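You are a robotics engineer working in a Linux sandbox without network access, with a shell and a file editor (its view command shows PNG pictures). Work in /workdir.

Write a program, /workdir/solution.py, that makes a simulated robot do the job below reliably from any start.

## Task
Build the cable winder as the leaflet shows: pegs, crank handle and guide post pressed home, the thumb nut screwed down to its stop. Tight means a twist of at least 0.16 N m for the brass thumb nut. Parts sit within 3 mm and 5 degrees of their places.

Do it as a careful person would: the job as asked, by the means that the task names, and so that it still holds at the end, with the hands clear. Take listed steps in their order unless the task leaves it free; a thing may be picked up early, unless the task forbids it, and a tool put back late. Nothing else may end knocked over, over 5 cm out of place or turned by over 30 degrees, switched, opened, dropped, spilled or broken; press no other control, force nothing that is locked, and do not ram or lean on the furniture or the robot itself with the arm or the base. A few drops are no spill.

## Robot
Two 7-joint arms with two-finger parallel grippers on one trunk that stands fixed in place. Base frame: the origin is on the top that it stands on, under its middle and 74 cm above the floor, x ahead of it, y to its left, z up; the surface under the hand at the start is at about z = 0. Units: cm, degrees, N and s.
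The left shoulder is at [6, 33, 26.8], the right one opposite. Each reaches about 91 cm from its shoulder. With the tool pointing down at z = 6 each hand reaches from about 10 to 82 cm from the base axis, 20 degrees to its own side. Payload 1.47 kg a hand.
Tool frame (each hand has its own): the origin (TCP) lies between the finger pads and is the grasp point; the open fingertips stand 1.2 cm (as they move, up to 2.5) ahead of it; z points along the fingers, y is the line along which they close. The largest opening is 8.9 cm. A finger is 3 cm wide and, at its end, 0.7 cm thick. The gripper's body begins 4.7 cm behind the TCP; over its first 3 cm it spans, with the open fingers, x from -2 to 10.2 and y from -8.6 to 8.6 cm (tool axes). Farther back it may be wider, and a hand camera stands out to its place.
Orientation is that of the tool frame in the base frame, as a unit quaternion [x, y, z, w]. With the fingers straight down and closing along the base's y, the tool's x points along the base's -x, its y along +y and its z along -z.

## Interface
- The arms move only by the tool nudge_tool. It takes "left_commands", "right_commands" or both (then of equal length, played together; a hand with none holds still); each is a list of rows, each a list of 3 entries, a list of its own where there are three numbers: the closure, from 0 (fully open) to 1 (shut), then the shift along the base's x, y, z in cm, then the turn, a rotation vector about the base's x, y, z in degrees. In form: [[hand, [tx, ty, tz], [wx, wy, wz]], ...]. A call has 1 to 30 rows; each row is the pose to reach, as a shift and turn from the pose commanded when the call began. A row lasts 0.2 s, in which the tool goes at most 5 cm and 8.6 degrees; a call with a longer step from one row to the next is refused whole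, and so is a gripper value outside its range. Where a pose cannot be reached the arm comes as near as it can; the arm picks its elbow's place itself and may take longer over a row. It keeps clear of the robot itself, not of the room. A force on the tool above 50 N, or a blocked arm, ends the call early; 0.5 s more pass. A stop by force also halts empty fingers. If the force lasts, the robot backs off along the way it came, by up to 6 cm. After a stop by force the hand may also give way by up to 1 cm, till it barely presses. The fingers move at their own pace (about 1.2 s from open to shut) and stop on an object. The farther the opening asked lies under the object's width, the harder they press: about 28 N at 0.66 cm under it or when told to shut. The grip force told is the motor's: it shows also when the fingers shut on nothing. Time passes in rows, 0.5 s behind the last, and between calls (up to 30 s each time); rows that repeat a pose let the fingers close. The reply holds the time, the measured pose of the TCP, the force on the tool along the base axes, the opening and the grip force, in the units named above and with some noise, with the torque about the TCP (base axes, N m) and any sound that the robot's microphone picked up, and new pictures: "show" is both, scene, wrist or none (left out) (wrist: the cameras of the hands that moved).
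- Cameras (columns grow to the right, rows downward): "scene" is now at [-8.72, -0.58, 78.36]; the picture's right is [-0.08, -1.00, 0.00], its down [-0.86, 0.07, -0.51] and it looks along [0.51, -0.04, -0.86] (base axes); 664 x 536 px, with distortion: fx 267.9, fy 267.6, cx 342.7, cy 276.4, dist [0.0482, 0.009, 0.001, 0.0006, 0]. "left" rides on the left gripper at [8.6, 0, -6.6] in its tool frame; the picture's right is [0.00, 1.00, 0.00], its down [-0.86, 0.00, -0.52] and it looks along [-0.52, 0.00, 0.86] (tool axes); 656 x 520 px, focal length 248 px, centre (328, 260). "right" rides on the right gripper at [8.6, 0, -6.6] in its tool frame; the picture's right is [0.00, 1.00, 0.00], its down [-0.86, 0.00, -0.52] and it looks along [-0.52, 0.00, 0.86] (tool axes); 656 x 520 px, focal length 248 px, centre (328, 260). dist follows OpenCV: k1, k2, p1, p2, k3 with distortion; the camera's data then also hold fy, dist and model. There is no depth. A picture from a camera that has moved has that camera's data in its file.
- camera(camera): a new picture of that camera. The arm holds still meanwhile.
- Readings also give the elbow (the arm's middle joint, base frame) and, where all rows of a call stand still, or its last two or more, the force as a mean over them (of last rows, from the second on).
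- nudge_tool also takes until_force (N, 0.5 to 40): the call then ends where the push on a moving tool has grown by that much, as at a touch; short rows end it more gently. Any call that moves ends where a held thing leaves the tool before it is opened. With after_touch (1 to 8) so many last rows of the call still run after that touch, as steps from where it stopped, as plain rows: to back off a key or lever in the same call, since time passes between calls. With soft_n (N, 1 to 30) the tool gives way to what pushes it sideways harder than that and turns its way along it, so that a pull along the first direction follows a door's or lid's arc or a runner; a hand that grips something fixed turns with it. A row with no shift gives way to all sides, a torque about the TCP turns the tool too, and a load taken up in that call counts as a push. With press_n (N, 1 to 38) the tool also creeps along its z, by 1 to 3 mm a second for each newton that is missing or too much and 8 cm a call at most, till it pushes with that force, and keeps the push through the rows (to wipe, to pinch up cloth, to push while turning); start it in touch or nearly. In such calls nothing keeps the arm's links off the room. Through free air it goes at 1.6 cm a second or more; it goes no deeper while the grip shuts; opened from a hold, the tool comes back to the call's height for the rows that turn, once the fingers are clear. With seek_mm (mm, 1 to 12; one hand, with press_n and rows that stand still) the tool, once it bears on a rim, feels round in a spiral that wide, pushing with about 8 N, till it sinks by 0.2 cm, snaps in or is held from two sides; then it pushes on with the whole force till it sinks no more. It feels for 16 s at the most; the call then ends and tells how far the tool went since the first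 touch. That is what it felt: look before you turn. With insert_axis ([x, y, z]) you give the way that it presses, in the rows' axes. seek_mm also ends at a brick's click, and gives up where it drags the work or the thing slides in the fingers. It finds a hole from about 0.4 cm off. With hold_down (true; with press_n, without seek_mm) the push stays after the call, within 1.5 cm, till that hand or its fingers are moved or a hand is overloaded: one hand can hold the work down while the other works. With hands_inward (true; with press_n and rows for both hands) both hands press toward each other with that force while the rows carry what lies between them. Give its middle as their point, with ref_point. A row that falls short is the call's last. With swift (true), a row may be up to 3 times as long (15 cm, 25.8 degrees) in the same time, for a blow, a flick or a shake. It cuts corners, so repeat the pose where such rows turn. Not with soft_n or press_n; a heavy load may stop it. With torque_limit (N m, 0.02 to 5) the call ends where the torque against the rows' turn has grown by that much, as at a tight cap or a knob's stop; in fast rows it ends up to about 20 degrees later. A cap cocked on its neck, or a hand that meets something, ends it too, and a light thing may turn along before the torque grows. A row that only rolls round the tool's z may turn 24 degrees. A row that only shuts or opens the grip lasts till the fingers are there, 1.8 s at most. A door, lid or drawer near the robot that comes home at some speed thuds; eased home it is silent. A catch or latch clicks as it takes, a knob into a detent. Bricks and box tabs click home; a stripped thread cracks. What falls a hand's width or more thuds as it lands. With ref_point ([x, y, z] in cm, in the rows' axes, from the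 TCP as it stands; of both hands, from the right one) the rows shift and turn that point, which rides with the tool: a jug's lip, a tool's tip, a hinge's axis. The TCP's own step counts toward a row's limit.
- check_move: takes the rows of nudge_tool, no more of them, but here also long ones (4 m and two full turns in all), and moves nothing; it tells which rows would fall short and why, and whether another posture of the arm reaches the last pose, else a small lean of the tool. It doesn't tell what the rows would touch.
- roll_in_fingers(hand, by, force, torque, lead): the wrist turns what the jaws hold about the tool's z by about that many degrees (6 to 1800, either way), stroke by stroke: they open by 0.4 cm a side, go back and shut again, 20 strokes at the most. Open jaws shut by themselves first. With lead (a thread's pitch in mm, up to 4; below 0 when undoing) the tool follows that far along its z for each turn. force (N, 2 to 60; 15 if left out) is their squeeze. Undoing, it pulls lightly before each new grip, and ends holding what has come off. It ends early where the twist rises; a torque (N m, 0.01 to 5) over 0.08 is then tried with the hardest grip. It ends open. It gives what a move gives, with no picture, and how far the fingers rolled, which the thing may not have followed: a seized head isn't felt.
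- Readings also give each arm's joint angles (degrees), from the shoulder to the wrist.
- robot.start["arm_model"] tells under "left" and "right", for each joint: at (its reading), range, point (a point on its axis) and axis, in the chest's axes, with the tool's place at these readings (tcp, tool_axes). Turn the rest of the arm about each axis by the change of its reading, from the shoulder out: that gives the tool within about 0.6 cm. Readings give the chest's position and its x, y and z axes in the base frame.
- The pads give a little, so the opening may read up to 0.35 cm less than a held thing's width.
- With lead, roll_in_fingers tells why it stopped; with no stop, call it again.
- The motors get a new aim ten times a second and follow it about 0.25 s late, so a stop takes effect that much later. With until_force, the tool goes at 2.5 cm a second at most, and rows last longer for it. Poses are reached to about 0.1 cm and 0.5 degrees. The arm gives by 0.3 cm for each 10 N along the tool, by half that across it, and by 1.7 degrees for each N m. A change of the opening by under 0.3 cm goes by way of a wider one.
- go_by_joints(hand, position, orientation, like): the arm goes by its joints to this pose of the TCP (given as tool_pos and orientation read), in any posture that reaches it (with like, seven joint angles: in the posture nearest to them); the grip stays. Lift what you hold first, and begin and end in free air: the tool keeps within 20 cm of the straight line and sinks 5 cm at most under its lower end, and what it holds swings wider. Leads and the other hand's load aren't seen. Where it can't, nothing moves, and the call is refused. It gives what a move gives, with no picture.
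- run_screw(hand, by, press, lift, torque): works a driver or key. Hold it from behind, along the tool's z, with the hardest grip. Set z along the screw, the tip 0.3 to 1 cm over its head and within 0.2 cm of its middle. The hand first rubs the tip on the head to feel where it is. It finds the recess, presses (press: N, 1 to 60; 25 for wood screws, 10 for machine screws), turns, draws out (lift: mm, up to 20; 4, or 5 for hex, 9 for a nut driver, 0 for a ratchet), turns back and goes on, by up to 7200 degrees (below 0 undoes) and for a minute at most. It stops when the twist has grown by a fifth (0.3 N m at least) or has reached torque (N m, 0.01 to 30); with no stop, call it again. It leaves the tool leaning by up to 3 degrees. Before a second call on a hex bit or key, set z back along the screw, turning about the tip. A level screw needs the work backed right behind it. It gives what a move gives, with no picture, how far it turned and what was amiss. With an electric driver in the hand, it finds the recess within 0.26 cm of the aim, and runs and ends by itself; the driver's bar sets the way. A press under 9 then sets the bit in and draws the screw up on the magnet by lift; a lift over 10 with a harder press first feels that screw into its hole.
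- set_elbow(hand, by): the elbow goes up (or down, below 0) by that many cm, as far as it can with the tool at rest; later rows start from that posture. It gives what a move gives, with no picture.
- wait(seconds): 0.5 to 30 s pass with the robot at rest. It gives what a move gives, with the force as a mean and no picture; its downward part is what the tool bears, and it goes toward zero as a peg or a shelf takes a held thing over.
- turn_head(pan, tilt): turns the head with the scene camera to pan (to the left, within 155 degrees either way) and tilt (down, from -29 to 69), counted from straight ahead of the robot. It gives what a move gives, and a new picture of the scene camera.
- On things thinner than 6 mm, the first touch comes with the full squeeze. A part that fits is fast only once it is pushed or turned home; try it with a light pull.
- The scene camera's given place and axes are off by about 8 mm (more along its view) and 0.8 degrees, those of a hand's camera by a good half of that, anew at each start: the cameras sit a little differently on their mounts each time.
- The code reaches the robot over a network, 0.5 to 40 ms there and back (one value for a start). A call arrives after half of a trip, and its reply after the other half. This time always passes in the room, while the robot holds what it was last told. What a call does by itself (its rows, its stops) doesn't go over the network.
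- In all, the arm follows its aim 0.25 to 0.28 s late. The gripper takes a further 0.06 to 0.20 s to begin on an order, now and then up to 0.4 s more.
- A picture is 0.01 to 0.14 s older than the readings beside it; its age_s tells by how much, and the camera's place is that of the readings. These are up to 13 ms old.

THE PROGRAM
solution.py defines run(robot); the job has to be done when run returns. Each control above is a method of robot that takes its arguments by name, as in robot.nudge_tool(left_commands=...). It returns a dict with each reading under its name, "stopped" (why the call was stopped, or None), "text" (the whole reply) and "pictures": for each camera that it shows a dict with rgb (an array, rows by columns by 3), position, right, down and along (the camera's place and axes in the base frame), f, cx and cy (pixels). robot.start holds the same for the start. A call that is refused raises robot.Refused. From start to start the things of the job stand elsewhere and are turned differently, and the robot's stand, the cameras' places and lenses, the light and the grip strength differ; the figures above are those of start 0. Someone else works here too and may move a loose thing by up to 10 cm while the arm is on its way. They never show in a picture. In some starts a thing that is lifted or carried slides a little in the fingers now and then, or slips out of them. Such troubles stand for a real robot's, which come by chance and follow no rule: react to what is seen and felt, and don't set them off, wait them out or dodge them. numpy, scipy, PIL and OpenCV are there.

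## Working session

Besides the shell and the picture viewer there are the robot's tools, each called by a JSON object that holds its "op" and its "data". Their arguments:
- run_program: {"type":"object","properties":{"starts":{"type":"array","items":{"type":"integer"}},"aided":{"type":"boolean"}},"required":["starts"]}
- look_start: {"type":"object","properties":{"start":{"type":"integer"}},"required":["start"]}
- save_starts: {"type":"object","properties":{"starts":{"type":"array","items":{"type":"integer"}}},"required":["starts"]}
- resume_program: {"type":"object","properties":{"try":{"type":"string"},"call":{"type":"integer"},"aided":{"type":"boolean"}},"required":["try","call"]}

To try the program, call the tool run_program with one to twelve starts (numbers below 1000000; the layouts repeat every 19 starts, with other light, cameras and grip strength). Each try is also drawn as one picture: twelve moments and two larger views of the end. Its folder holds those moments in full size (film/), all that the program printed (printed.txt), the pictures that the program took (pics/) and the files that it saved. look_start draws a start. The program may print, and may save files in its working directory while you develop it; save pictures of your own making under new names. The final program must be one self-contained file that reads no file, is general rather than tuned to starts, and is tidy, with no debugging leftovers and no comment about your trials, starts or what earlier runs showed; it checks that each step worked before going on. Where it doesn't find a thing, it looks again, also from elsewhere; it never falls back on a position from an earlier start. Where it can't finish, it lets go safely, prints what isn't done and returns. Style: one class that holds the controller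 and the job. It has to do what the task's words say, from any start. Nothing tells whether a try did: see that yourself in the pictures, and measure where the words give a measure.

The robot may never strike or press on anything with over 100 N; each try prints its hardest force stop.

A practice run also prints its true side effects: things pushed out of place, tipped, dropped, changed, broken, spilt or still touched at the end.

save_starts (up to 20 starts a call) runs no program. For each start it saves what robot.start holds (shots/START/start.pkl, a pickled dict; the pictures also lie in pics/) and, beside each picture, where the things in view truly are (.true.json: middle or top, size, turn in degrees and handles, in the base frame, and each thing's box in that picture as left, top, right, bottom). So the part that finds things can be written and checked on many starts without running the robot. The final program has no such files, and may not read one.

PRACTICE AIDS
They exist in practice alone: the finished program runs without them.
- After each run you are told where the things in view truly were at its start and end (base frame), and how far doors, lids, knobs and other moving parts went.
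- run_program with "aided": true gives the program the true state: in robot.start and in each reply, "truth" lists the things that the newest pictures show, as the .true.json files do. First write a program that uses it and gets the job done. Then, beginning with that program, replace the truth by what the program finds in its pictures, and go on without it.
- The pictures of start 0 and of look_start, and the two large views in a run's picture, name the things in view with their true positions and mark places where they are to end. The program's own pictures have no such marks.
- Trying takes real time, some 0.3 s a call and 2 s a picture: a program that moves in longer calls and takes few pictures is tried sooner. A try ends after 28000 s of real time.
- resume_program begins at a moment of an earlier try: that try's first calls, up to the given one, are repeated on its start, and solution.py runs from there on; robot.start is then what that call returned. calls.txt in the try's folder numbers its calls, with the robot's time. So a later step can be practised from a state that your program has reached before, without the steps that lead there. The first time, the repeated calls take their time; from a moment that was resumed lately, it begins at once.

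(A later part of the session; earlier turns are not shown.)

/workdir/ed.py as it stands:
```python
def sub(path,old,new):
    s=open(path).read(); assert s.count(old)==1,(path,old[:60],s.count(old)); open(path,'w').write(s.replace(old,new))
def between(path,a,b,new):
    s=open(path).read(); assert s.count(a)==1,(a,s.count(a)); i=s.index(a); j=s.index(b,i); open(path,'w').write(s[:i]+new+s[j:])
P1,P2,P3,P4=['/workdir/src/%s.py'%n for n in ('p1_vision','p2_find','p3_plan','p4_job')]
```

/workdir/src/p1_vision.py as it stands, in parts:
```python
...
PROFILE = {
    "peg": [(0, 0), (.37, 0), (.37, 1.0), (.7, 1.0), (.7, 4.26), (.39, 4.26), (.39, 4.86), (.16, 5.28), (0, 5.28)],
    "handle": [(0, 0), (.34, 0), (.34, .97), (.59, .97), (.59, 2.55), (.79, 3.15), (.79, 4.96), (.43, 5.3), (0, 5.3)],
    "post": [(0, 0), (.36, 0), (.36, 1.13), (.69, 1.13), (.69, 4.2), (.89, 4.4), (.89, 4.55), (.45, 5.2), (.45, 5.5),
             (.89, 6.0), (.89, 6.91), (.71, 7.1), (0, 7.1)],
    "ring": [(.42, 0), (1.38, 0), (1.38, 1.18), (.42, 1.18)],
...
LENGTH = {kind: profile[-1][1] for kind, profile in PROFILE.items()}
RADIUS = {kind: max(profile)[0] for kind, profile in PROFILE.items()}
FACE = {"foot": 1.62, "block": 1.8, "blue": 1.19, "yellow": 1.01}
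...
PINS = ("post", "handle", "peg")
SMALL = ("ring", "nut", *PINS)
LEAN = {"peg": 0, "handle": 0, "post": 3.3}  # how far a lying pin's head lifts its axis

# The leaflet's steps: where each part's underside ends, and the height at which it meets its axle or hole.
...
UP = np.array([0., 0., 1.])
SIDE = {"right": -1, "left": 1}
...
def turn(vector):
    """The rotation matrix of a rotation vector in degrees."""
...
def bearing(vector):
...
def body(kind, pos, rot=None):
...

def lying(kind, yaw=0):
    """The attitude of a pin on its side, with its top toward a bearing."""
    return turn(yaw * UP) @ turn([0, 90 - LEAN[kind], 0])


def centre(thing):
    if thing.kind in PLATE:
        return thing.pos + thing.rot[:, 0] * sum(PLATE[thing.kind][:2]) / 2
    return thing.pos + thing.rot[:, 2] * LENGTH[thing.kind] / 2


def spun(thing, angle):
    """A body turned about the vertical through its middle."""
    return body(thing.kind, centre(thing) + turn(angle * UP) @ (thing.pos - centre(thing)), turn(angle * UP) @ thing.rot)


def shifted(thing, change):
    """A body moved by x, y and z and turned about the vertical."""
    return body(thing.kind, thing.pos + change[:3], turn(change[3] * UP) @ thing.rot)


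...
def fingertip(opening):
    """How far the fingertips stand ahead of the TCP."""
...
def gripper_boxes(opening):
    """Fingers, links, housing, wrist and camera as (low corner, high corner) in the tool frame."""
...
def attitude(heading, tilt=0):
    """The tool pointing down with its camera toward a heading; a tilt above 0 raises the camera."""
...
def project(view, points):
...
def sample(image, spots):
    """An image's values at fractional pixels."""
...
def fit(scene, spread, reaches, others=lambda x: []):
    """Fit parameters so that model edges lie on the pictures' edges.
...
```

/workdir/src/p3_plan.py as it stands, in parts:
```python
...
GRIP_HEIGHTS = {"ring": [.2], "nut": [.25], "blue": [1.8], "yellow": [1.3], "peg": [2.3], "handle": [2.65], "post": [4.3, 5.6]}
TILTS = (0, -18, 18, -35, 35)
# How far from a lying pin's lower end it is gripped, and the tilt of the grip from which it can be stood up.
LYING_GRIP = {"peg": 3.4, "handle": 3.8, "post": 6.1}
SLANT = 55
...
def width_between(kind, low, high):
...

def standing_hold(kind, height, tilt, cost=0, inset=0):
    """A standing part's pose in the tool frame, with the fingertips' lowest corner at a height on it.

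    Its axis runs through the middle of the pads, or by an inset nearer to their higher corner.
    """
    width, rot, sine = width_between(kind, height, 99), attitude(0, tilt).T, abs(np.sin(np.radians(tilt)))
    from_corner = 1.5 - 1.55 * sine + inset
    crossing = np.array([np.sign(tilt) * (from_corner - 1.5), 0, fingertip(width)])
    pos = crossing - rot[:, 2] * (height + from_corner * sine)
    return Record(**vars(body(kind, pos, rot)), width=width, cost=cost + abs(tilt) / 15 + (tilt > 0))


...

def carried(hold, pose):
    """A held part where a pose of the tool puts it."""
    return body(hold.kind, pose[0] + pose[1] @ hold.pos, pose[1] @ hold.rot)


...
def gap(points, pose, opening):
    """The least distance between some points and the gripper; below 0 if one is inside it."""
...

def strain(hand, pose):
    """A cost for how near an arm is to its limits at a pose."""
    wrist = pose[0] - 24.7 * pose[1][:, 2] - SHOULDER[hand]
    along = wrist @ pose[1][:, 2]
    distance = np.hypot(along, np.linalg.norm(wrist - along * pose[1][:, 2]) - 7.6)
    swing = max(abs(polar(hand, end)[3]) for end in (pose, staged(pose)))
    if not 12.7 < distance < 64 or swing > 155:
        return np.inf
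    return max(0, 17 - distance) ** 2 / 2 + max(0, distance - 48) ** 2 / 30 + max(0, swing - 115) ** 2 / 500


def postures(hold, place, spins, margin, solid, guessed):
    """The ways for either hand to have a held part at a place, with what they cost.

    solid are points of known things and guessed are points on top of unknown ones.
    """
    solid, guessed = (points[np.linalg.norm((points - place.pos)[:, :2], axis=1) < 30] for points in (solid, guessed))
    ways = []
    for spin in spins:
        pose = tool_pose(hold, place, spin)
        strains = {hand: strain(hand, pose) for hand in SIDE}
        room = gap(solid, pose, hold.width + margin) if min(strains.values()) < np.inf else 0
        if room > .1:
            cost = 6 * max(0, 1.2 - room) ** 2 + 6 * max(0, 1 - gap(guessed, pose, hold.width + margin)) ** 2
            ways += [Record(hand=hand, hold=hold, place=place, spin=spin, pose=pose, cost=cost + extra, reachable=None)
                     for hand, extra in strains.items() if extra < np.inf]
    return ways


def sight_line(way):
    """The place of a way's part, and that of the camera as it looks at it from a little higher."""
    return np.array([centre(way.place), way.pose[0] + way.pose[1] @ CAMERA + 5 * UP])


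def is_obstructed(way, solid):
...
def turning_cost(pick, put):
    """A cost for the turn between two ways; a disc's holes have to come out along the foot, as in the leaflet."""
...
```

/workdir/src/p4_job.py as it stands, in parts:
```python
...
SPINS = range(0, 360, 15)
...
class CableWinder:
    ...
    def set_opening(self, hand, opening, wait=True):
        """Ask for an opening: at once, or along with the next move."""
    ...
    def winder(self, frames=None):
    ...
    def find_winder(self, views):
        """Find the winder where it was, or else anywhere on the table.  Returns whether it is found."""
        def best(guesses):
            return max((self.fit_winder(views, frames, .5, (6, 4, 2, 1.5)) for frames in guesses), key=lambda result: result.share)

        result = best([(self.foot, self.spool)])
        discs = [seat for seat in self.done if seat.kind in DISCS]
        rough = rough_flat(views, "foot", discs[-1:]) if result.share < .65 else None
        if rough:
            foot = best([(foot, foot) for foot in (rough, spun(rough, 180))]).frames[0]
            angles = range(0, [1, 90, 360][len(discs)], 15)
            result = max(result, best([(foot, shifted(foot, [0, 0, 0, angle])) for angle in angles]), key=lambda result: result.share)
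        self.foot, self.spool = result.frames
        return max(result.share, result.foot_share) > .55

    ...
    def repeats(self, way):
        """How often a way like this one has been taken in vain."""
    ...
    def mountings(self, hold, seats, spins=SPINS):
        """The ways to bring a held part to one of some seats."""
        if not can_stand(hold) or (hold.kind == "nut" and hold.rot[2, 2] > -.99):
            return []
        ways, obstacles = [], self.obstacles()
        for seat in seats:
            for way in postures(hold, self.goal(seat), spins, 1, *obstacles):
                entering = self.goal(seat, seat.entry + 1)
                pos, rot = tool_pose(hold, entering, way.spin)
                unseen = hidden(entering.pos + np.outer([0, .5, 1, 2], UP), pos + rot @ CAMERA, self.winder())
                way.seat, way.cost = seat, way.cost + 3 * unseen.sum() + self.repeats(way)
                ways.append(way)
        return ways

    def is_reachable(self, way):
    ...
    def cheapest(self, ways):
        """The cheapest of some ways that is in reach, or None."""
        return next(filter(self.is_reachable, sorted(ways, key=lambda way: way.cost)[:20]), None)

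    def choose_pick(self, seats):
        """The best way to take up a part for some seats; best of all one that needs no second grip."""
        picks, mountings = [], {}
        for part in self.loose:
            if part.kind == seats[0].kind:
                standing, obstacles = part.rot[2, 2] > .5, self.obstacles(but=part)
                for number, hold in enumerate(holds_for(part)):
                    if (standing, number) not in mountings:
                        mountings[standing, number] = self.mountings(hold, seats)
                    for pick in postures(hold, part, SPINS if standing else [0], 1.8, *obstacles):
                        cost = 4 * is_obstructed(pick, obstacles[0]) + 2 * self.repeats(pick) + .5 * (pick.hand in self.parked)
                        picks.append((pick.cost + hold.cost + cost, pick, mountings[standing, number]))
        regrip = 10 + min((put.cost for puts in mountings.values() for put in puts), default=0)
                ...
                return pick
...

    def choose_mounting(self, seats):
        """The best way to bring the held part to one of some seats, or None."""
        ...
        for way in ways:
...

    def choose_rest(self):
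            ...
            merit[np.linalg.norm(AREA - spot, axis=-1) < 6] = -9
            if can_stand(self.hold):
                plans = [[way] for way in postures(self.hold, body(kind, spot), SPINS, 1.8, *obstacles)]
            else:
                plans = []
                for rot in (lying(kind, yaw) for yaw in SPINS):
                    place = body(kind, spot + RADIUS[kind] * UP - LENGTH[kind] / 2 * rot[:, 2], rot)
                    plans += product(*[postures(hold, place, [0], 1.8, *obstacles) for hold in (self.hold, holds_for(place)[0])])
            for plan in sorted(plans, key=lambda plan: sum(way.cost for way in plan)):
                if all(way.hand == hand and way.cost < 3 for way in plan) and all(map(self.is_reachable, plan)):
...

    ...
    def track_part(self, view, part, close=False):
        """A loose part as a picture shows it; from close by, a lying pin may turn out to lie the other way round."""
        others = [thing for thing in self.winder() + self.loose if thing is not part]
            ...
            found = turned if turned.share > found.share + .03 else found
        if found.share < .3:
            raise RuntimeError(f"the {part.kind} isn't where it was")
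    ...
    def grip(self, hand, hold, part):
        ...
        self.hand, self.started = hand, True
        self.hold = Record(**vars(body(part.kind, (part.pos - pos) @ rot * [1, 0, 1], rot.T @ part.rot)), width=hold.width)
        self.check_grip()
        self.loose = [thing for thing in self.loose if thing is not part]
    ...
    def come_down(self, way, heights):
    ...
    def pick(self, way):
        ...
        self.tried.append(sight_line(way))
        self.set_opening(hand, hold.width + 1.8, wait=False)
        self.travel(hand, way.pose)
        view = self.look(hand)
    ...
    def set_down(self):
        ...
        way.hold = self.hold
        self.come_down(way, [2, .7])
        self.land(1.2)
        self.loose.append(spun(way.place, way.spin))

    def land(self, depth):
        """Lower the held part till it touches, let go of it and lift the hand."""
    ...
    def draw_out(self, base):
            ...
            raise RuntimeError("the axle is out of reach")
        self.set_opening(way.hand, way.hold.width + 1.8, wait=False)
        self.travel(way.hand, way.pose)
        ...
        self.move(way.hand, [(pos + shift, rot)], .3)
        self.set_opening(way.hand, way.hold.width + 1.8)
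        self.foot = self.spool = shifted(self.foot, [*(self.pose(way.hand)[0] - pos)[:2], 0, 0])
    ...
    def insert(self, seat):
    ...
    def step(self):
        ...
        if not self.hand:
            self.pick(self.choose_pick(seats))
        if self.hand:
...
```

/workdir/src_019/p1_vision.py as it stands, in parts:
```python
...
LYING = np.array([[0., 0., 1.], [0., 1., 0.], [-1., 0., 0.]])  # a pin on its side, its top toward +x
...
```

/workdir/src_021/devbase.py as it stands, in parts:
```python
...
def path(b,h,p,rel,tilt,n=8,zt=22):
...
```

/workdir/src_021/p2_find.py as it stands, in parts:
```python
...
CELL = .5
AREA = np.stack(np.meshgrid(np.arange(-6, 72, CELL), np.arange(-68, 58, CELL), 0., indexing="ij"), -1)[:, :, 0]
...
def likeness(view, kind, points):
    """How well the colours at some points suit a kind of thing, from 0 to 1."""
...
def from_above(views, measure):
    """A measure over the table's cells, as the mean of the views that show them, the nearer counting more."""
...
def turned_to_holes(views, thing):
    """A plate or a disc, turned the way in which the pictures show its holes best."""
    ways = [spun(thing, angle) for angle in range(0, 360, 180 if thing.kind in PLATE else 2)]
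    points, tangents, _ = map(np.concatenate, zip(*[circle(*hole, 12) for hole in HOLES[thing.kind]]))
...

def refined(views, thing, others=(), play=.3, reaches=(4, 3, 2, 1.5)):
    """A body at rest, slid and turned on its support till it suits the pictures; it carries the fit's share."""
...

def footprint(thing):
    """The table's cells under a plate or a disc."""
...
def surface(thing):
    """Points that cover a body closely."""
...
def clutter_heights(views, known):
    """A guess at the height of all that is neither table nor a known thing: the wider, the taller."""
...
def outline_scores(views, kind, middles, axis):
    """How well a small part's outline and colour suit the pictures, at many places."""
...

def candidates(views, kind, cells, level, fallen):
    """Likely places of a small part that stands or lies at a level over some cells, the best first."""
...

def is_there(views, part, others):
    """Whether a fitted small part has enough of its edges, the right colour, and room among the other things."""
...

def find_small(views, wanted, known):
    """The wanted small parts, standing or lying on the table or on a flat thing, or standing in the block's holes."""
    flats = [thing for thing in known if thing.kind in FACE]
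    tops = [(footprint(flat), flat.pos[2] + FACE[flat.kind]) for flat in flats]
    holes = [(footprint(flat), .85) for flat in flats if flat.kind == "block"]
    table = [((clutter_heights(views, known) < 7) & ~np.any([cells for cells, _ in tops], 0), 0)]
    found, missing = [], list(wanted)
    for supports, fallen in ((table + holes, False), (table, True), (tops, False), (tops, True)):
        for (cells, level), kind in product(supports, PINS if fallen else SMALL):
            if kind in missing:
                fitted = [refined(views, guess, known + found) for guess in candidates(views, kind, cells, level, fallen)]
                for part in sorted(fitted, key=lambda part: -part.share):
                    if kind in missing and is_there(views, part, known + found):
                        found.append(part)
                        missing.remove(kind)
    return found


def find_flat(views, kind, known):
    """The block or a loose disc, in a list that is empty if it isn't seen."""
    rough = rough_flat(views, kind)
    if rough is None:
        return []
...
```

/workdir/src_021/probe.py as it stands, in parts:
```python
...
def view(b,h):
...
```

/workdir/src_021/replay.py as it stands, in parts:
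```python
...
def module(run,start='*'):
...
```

```bash
cd /workdir; cp -r src src_025; cat > /tmp/e4.py <<'E'
from ed import *
# ---- p1
sub(P1,'''LEAN = {"peg": 0, "handle": 0, "post": 3.3}  # how far a lying pin's head lifts its axis
''','''LYING = {kind: 86.7 if kind == "post" else 90 for kind in SMALL}  # the pitch of a part on its side
''')
between(P1,'def lying(kind, yaw=0):','def centre(thing):','''def posed(kind, spot, yaw=0, pitch=0):
    """A round part that rests on a level, over a spot, with its top pitched from the vertical toward a bearing."""
    rot = turn(yaw * UP) @ turn([0, pitch, 0])
    height = RADIUS[kind] if pitch == LYING.get(kind) else np.abs(rot[2]) @ [RADIUS[kind], 0, LENGTH[kind] / 2]
    return body(kind, spot + height * UP - rot[:, 2] * LENGTH[kind] / 2, rot)


def is_upright(part):
    return part.rot[2, 2] > (.99 if part.kind in SMALL else .9)


def is_lying(part):
    return abs(part.rot[2, 2]) < .1


''')
between(P1,'def spun(thing, angle):','def shifted(thing, change):','''def turned(thing, vector):
    """A body turned about its middle by a rotation vector."""
    return body(thing.kind, centre(thing) + turn(vector) @ (thing.pos - centre(thing)), turn(vector) @ thing.rot)


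def flipped(part):
    """A part turned end for end."""
    return turned(part, 180 * (UP if is_lying(part) else part.rot[:, 0]))


''')
# ---- p2
sub(P2,"ways = [spun(thing, angle) for angle in","ways = [turned(thing, angle * thing.rot[:, 2]) for angle in")
between(P2,'def refined(','def footprint(','''def refined(views, thing, others=(), play=.3, reaches=(4, 3, 2, 1.5), propped=False):
    """A body slid and turned on its support till it suits the pictures; it carries the fit's share.

    One that is propped up on something may also rise and tip.
    """
    def moved(x):
        return shifted(turned(turned(thing, thing.rot[:, :2] @ x[4:]), x[3] * UP), [*x[:3], 0])

    round_one = thing.kind in SMALL
    spin = 4 * (not round_one or abs(thing.rot[2, 2]) < .99)
    spread = np.maximum([play, play, .4 * propped, spin, 8 * (propped and not round_one), 8 * propped], 1e-3)
    result = fit(lambda x: list(product(views, [moved(x)])), spread, reaches, lambda x: others)
    return Record(**vars(moved(result.x)), share=result.share, count=result.counts.sum())


''')
between(P2,'def candidates(','def is_there(','''def candidates(views, kind, cells, level, pitch):
    """Likely places of a small part that rests with a pitch at a level, over some cells."""
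    middles = AREA + centre(posed(kind, level * UP, 0, pitch))
    promise = cells * from_above(views, lambda view: likeness(view, kind, middles) * sample(view.busy, project(view, middles)))
    cells = promise > np.sort(promise, None)[-300 if kind != "peg" else -1500 if pitch else -15000]
    cells = cv2.resize(cv2.dilate(np.uint8(cells), None), None, fx=2, fy=2, interpolation=cv2.INTER_NEAREST) > 0
    middles = middles[0, 0] + (np.argwhere(cells) - .5) @ np.eye(2, 3) * CELL / 2
    yaws = range(0, 360 if pitch else 1, 15)
    scores = np.array([outline_scores(views, kind, middles, posed(kind, UP, yaw, pitch).rot[:, 2]) for yaw in yaws])
    best = np.zeros(cells.shape)
    best[cells] = scores.max(0)
    peaks = ((best == cv2.dilate(best, np.ones((5, 5)))) * (best - cv2.GaussianBlur(best, (0, 0), 4)))[cells]
    for index in np.argsort(-peaks)[:14 if kind == "peg" else 4]:
        if peaks[index] > .03:
            part = posed(kind, [*middles[index, :2], level], yaws[scores[:, index].argmax()], pitch)
            yield from [part, flipped(part)] if can_be_flipped(part) else [part]


def can_be_flipped(part):
    """Whether a small part could as well be the other way round, and it matters."""
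    return part.kind == "nut" or (part.kind in PINS and not is_upright(part))


''')
between(P2,'def find_small(','def find_flat(','''def find_small(views, wanted, known):
    """The wanted small parts: on the table, in the block's holes, on a flat thing, or propped up on its edge."""
    flats = [thing for thing in known if thing.kind in FACE]
    tops = [(footprint(flat), flat.pos[2] + FACE[flat.kind]) for flat in flats]
    holes = [(footprint(flat), .85) for flat in flats if flat.kind == "block"]
    covered = np.any([cells for cells, _ in tops], 0)
    table = [((clutter_heights(views, known) < 7) & ~covered, 0)]
    edges = [((distance_transform_edt(~covered) * CELL < 3.5) & (distance_transform_edt(covered) * CELL < 1.5), 0)]
    found, missing = [], list(wanted)
    for supports, pitch in ((table + holes, 0), (table, 90), (tops, 0), (tops, 90), (edges, 72), (edges, 55), (edges, 35)):
        for (cells, level), kind in product(supports, SMALL):
            if kind in missing:
                guesses = candidates(views, kind, cells, level, LYING[kind] if pitch == 90 else pitch)
                fitted = [refined(views, guess, known + found, propped=supports is edges) for guess in guesses]
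                for part in sorted(fitted, key=lambda part: -part.share):
                    if kind in missing and is_there(views, part, known + found):
                        found.append(part)
                        missing.remove(kind)
    return found


''')
# ---- p3
between(P3,'def standing_hold(','def carried(hold, pose):','''def hold_at(part, heading, tilt, spot, width, cost, spare=False):
    """A part's pose in the frame of a tool that has its fingertips' lowest corner at a spot."""
    tool, corner = attitude(heading, tilt), np.array([-1.5 * np.sign(tilt), 0, fingertip(width)])
    return Record(**vars(body(part.kind, corner + (part.pos - spot) @ tool, tool.T @ part.rot)), width=width, cost=cost, spare=spare)


def standing_hold(kind, height, tilt, cost=0):
    """A hold on a standing part, from a height upward, with its axis through the middle of the pads."""
    aside = (1.55 * np.sin(np.radians(tilt)) - 1.5 * np.sign(tilt)) * np.cos(np.radians(tilt))
    return hold_at(body(kind, [0, 0, 0]), 0, tilt, [aside, 0, height], width_between(kind, height, 99),
                   cost + abs(tilt) / 15 + (tilt > 0))


def lying_hold(kind, heading, tilt):
    """A hold on a lying part, with the fingertips just over the table."""
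    spot = [LYING_GRIP[kind] - LENGTH[kind] / 2, 0, .15]
    return hold_at(posed(kind, np.zeros(3), 0, LYING[kind]), heading, tilt, spot, 2 * RADIUS[kind], abs(tilt) / 30)


def holds_for(part):
    """The usual holds on a part; on a lying one, the first is that from which it can be stood up."""
    if is_lying(part):
        return [lying_hold(part.kind, *way) for way in [(180, SLANT), *product((0, 180), TILTS)] if is_firm(lying_hold(part.kind, *way))]
    return [standing_hold(part.kind, height, tilt, 2 * rank)
            for rank, height in enumerate(GRIP_HEIGHTS[part.kind]) for tilt in TILTS if is_upright(part)]


def spare_holds(part):
    """Holds that only serve to move a small part out of a tight spot: anywhere on it, or end to end."""
    kind, axis, floor = part.kind, part.rot[:, 2], surface(part)[:, 2].min()
    on_end = abs(axis[2]) > .99
    for quarter, tilt, aside in product([0] if on_end else range(0, 4, 2 - is_lying(part)), TILTS, np.arange(-3.5, 3.6, .5)):
        heading = bearing(part.rot[:, 1]) + 90 * (quarter - 1)
        offset = aside * turn(heading * UP)[:, 0]
        beside = centre(part)[2] + (offset @ axis) * axis[2] - RADIUS[kind]
        height = floor + GRIP_HEIGHTS[kind][0] if on_end else max(floor, beside) + .15
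        hold = hold_at(part, heading, tilt, np.append((centre(part) + offset)[:2], height),
                       LENGTH[kind] if quarter % 2 else 2 * RADIUS[kind], abs(tilt) / 15 + quarter % 2, spare=True)
        hold.cost += abs(centre(hold)[0])
        if is_firm(hold) and clearances(tool_pose(hold, resting(hold, np.zeros(3))), hold.width)[-4:].min() > .5:
            yield hold


def is_firm(hold):
    """Whether enough of a small part's thick length lies between the pads."""
    thick = [height for radius, height in PROFILE[hold.kind] if radius > RADIUS[hold.kind] - .21]
    x, _, z = (hold.pos + np.outer(np.arange(min(thick), max(thick), .1), hold.rot[:, 2])).T
    return np.sum((np.abs(x) < 1.3) & (z > .3) & (z < fingertip(hold.width) - .15)) >= 4


def can_stand(hold):
    """Whether a hold lets the part be brought upright without tilting the tool too far."""
    return hold.rot[2, 2] < -.68


def resting(hold, spot, yaw=0):
    """A held part on a spot of the table: upright if the hold allows it, else on its side."""
    return posed(hold.kind, spot, yaw, 0 if can_stand(hold) else LYING[hold.kind])


def tool_pose(hold, place, spin=0):
    """The tool's pose that puts a held part at a place, spun about its own axis."""
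    rot = place.rot @ turn(spin * UP) @ hold.rot.T
    return place.pos - rot @ hold.pos, rot


''')
sub(P3,'''# How far from a lying pin's lower end it is gripped, and the tilt of the grip from which it can be stood up.
LYING_GRIP = {"peg": 3.4, "handle": 3.8, "post": 6.1}''','''# How far from a lying part's lower end it is gripped, and the tilt of the grip from which it can be stood up.
LYING_GRIP = {"ring": 1.3, "nut": 1.4, "peg": 3.4, "handle": 3.8, "post": 6.1}''')
sub(P3,'''def strain(hand, pose):''','''def clearances(pose, opening):
    """How high each of the gripper's boxes is above the table."""
    return pose[0][2] + (gripper_boxes(opening) * pose[1][2]).min(1).sum(1)


def strain(hand, pose):''')
between(P3,'''    ways = []
    for spin in spins:''','def sight_line(','''    ways, opening = [], hold.width + margin
    for spin in spins:
        pose = tool_pose(hold, place, spin)
        strains = {hand: strain(hand, pose) for hand in SIDE}
        possible = min(strains.values()) < np.inf and clearances(pose, opening)[-4:].min() > .3
        room = gap(solid, pose, opening) if possible else 0
        if room > .1:
            cost = 6 * max(0, 1.2 - room) ** 2 + 6 * max(0, 1 - gap(guessed, pose, opening)) ** 2
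            ways += [Record(hand=hand, hold=hold, place=place, spin=spin, pose=pose, opening=opening, cost=cost + extra, reachable=None)
                     for hand, extra in strains.items() if extra < np.inf]
    return ways


''')
# ---- p4
sub(P4,"for foot in (rough, spun(rough, 180))]","for foot in (rough, turned(rough, 180 * UP))]")
sub(P4,'''        if not can_stand(hold) or (hold.kind''','''        if hold.spare or not can_stand(hold) or (hold.kind''')
sub(P4,"key=lambda way: way.cost)[:20]), None)","key=lambda way: way.cost)[:50]), None)")
between(P4,'    def choose_pick(self, seats):','    def choose_mounting(','''    def picks(self, part, holds, margin):
        """The ways to take up a part by some holds."""
        obstacles, spins = self.obstacles(but=part), SPINS if is_upright(part) or is_upright(flipped(part)) else [0]
        ways = [way for hold in holds for way in postures(hold, part, spins, margin, *obstacles)]
        for way in ways:
            way.cost += way.hold.cost + 4 * is_obstructed(way, obstacles[0]) + 2 * self.repeats(way) + .5 * (way.hand in self.parked)
        return ways

    def choose_pick(self, seats):
        """The best way to take up a part for some seats by a usual hold, best of all one that needs no second grip; or None."""
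        picks, mountings = [], {}
        for part in self.loose:
            for number, hold in enumerate(holds_for(part) if part.kind == seats[0].kind else []):
                key = is_lying(part), number
                if key not in mountings:
                    mountings[key] = self.mountings(hold, seats)
                picks += [(pick, mountings[key]) for pick in self.picks(part, [hold], 1.8)]
        regrip = 10 + min((put.cost for puts in mountings.values() for put in puts), default=0)
        plans = [(pick.cost + regrip + 8 * (not can_stand(pick.hold)), pick, pick) for pick, _ in picks]
        plans += [(pick.cost + put.cost + turning_cost(pick, put), pick, put)
                  for pick, puts in picks for put in puts if put.hand == pick.hand]
        for cost, pick, put in sorted(plans, key=lambda plan: plan[0]):
            if cost < np.inf and False not in (pick.reachable, put.reachable) and self.is_reachable(pick) and self.is_reachable(put):
                return pick
        return None

    def choose_rescue(self, kind):
        """A way to take up a part that lies awkwardly, or else a small part that hems it in."""
        wanted = [part for part in self.loose if part.kind == kind]
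        near = [thing for thing in self.loose if thing.kind != kind
                and any(np.linalg.norm(centre(thing) - centre(part)) < 9 for part in wanted)]
        for parts in (wanted, near):
            way = self.cheapest([way for part in parts if part.kind in SMALL for way in self.picks(part, spare_holds(part), .8)])
            if way:
                return way
        raise RuntimeError(f"no {kind} is found within reach")

''')
between(P4,'''            if can_stand(self.hold):
                plans = [[way]''','''            for plan in sorted(plans, key=lambda plan: sum(''','''            plans = []
            for place in (resting(self.hold, spot, yaw) for yaw in SPINS):
                holds = [self.hold, holds_for(place)[0]] if is_lying(place) else [self.hold]
                plans += product(*[postures(hold, place, [0], 1.8, *obstacles) for hold in holds])
''')
between(P4,'''        """A loose part as a picture shows it; from''','''        if found.share < .3:''','''        """A loose part as a picture shows it; from close by, it may turn out to be the other way round."""
        others = [thing for thing in self.winder() + self.loose if thing is not part]
        found = refined([view], part, others, reaches=(7, 4, 2, 1.5))
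        if close and can_be_flipped(part):
            other_way = refined([view], flipped(found), others)
            found = other_way if other_way.share > found.share + .03 else found
''')
sub(P4,'''        self.hold = Record(**vars(body(part.kind, (part.pos - pos) @ rot * [1, 0, 1], rot.T @ part.rot)), width=hold.width)
''','''        axes = hold.rot if part.kind in SMALL else rot.T @ part.rot
        middle = (centre(part) - pos) @ rot * [1, 0, 1]
        self.hold = Record(**{**vars(hold), "pos": middle - axes[:, 2] * LENGTH[part.kind] / 2, "rot": axes})
''')
sub(P4,'''        self.set_opening(hand, hold.width + 1.8, wait=False)
''','''        self.set_opening(hand, way.opening, wait=False)
''')
sub(P4,'''        self.come_down(way, [2, .7])
        self.land(1.2)
        self.loose.append(spun(way.place, way.spin))
''','''        lowest = min(0, clearances(tool_pose(self.hold, way.place), self.hold.width).min())
        self.come_down(way, [2 - lowest, .7 - lowest])
        self.land(1.2)
        self.loose.append(way.place)
''')
sub(P4,"self.set_opening(way.hand, way.hold.width + 1.8, wait=False)","self.set_opening(way.hand, way.opening, wait=False)")
sub(P4,"self.set_opening(way.hand, way.hold.width + 1.8)","self.set_opening(way.hand, way.opening)")
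sub(P4,"self.pick(self.choose_pick(seats))","self.pick(self.choose_pick(seats) or self.choose_rescue(seats[0].kind))")
E
PYTHONPATH=/workdir python3 /tmp/e4.py; grep -n "spun\|lying(\|LEAN" src/p[1-4]*.py
cat > t27.py <<'E'
# old vs new holds
import sys,importlib.util; sys.path.insert(0,'src')
from p4_job import *
from replay import module
m=module(25,38)
for k in GRIP_HEIGHTS:
    a=m.holds_for(body(k,[0,0,0])); b=holds_for(body(k,[0,0,0]))
    print(k,len(a),len(b),max(abs(x.pos-y.pos).max()+abs(x.rot-y.rot).max()+abs(x.cost-y.cost) for x,y in zip(a,b)))
for k in SMALL:
    p=posed(k,np.zeros(3),0,LYING[k]); b=holds_for(p)
    print(k,[(is_firm(lying_hold(k,*w))) for w in [(180, SLANT), *product((0, 180), TILTS)]],[len(list(spare_holds(posed(k,np.zeros(3),30,pi)))) for pi in (0,35,65,LYING[k],115,180)])
    if k in PINS: print('  ',max(abs(x.pos-lying_hold(k,*w).pos).max() for x,w in zip(m.holds_for(p),[(180, SLANT), *product((0, 180), TILTS)])))
E
python3 t27.py
```

```text
src/p1_vision.py:101:def is_lying(part):
src/p1_vision.py:118:    return turned(part, 180 * (UP if is_lying(part) else part.rot[:, 0]))
src/p3_plan.py:46:    if is_lying(part):
src/p3_plan.py:56:    for quarter, tilt, aside in product([0] if on_end else range(0, 4, 2 - is_lying(part)), TILTS, np.arange(-3.5, 3.6, .5)):
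src/p3_plan.py:86:    """The tool's pose that puts a held part at a place, spun about its own axis."""
src/p4_job.py:356:                key = is_lying(part), number
src/p4_job.py:398:                holds = [self.hold, holds_for(place)[0]] if is_lying(place) else [self.hold]
ring 5 5 2.220446049250313e-16
nut 5 5 1.1102230246251565e-16
blue 5 5 0.0
yellow 5 5 0.0
peg 6 5 2.220446049250313e-16
handle 6 5 0.0
post 11 10 8.881784197001252e-16
ring [np.True_, np.True_, np.True_, np.False_, np.True_, np.True_, np.True_, np.False_, np.True_, np.True_, np.True_] [13, 41, 46, 108, 43, 2]
nut [np.True_, np.True_, np.True_, np.False_, np.True_, np.True_, np.True_, np.False_, np.True_, np.True_, np.True_] [17, 41, 48, 114, 45, 1]
post [np.True_, np.True_, np.True_, np.True_, np.True_, np.True_, np.True_, np.True_, np.True_, np.True_, np.True_] [29, 93, 120, 164, 96, 2]
   0.0
handle [np.True_, np.True_, np.True_, np.True_, np.True_, np.True_, np.True_, np.True_, np.True_, np.True_, np.True_] [29, 70, 84, 122, 76, 3]
   0.0
peg [np.True_, np.True_, np.True_, np.True_, np.True_, np.True_, np.True_, np.True_, np.True_, np.True_, np.True_] [29, 59, 69, 96, 59, 4]
   0.0
```

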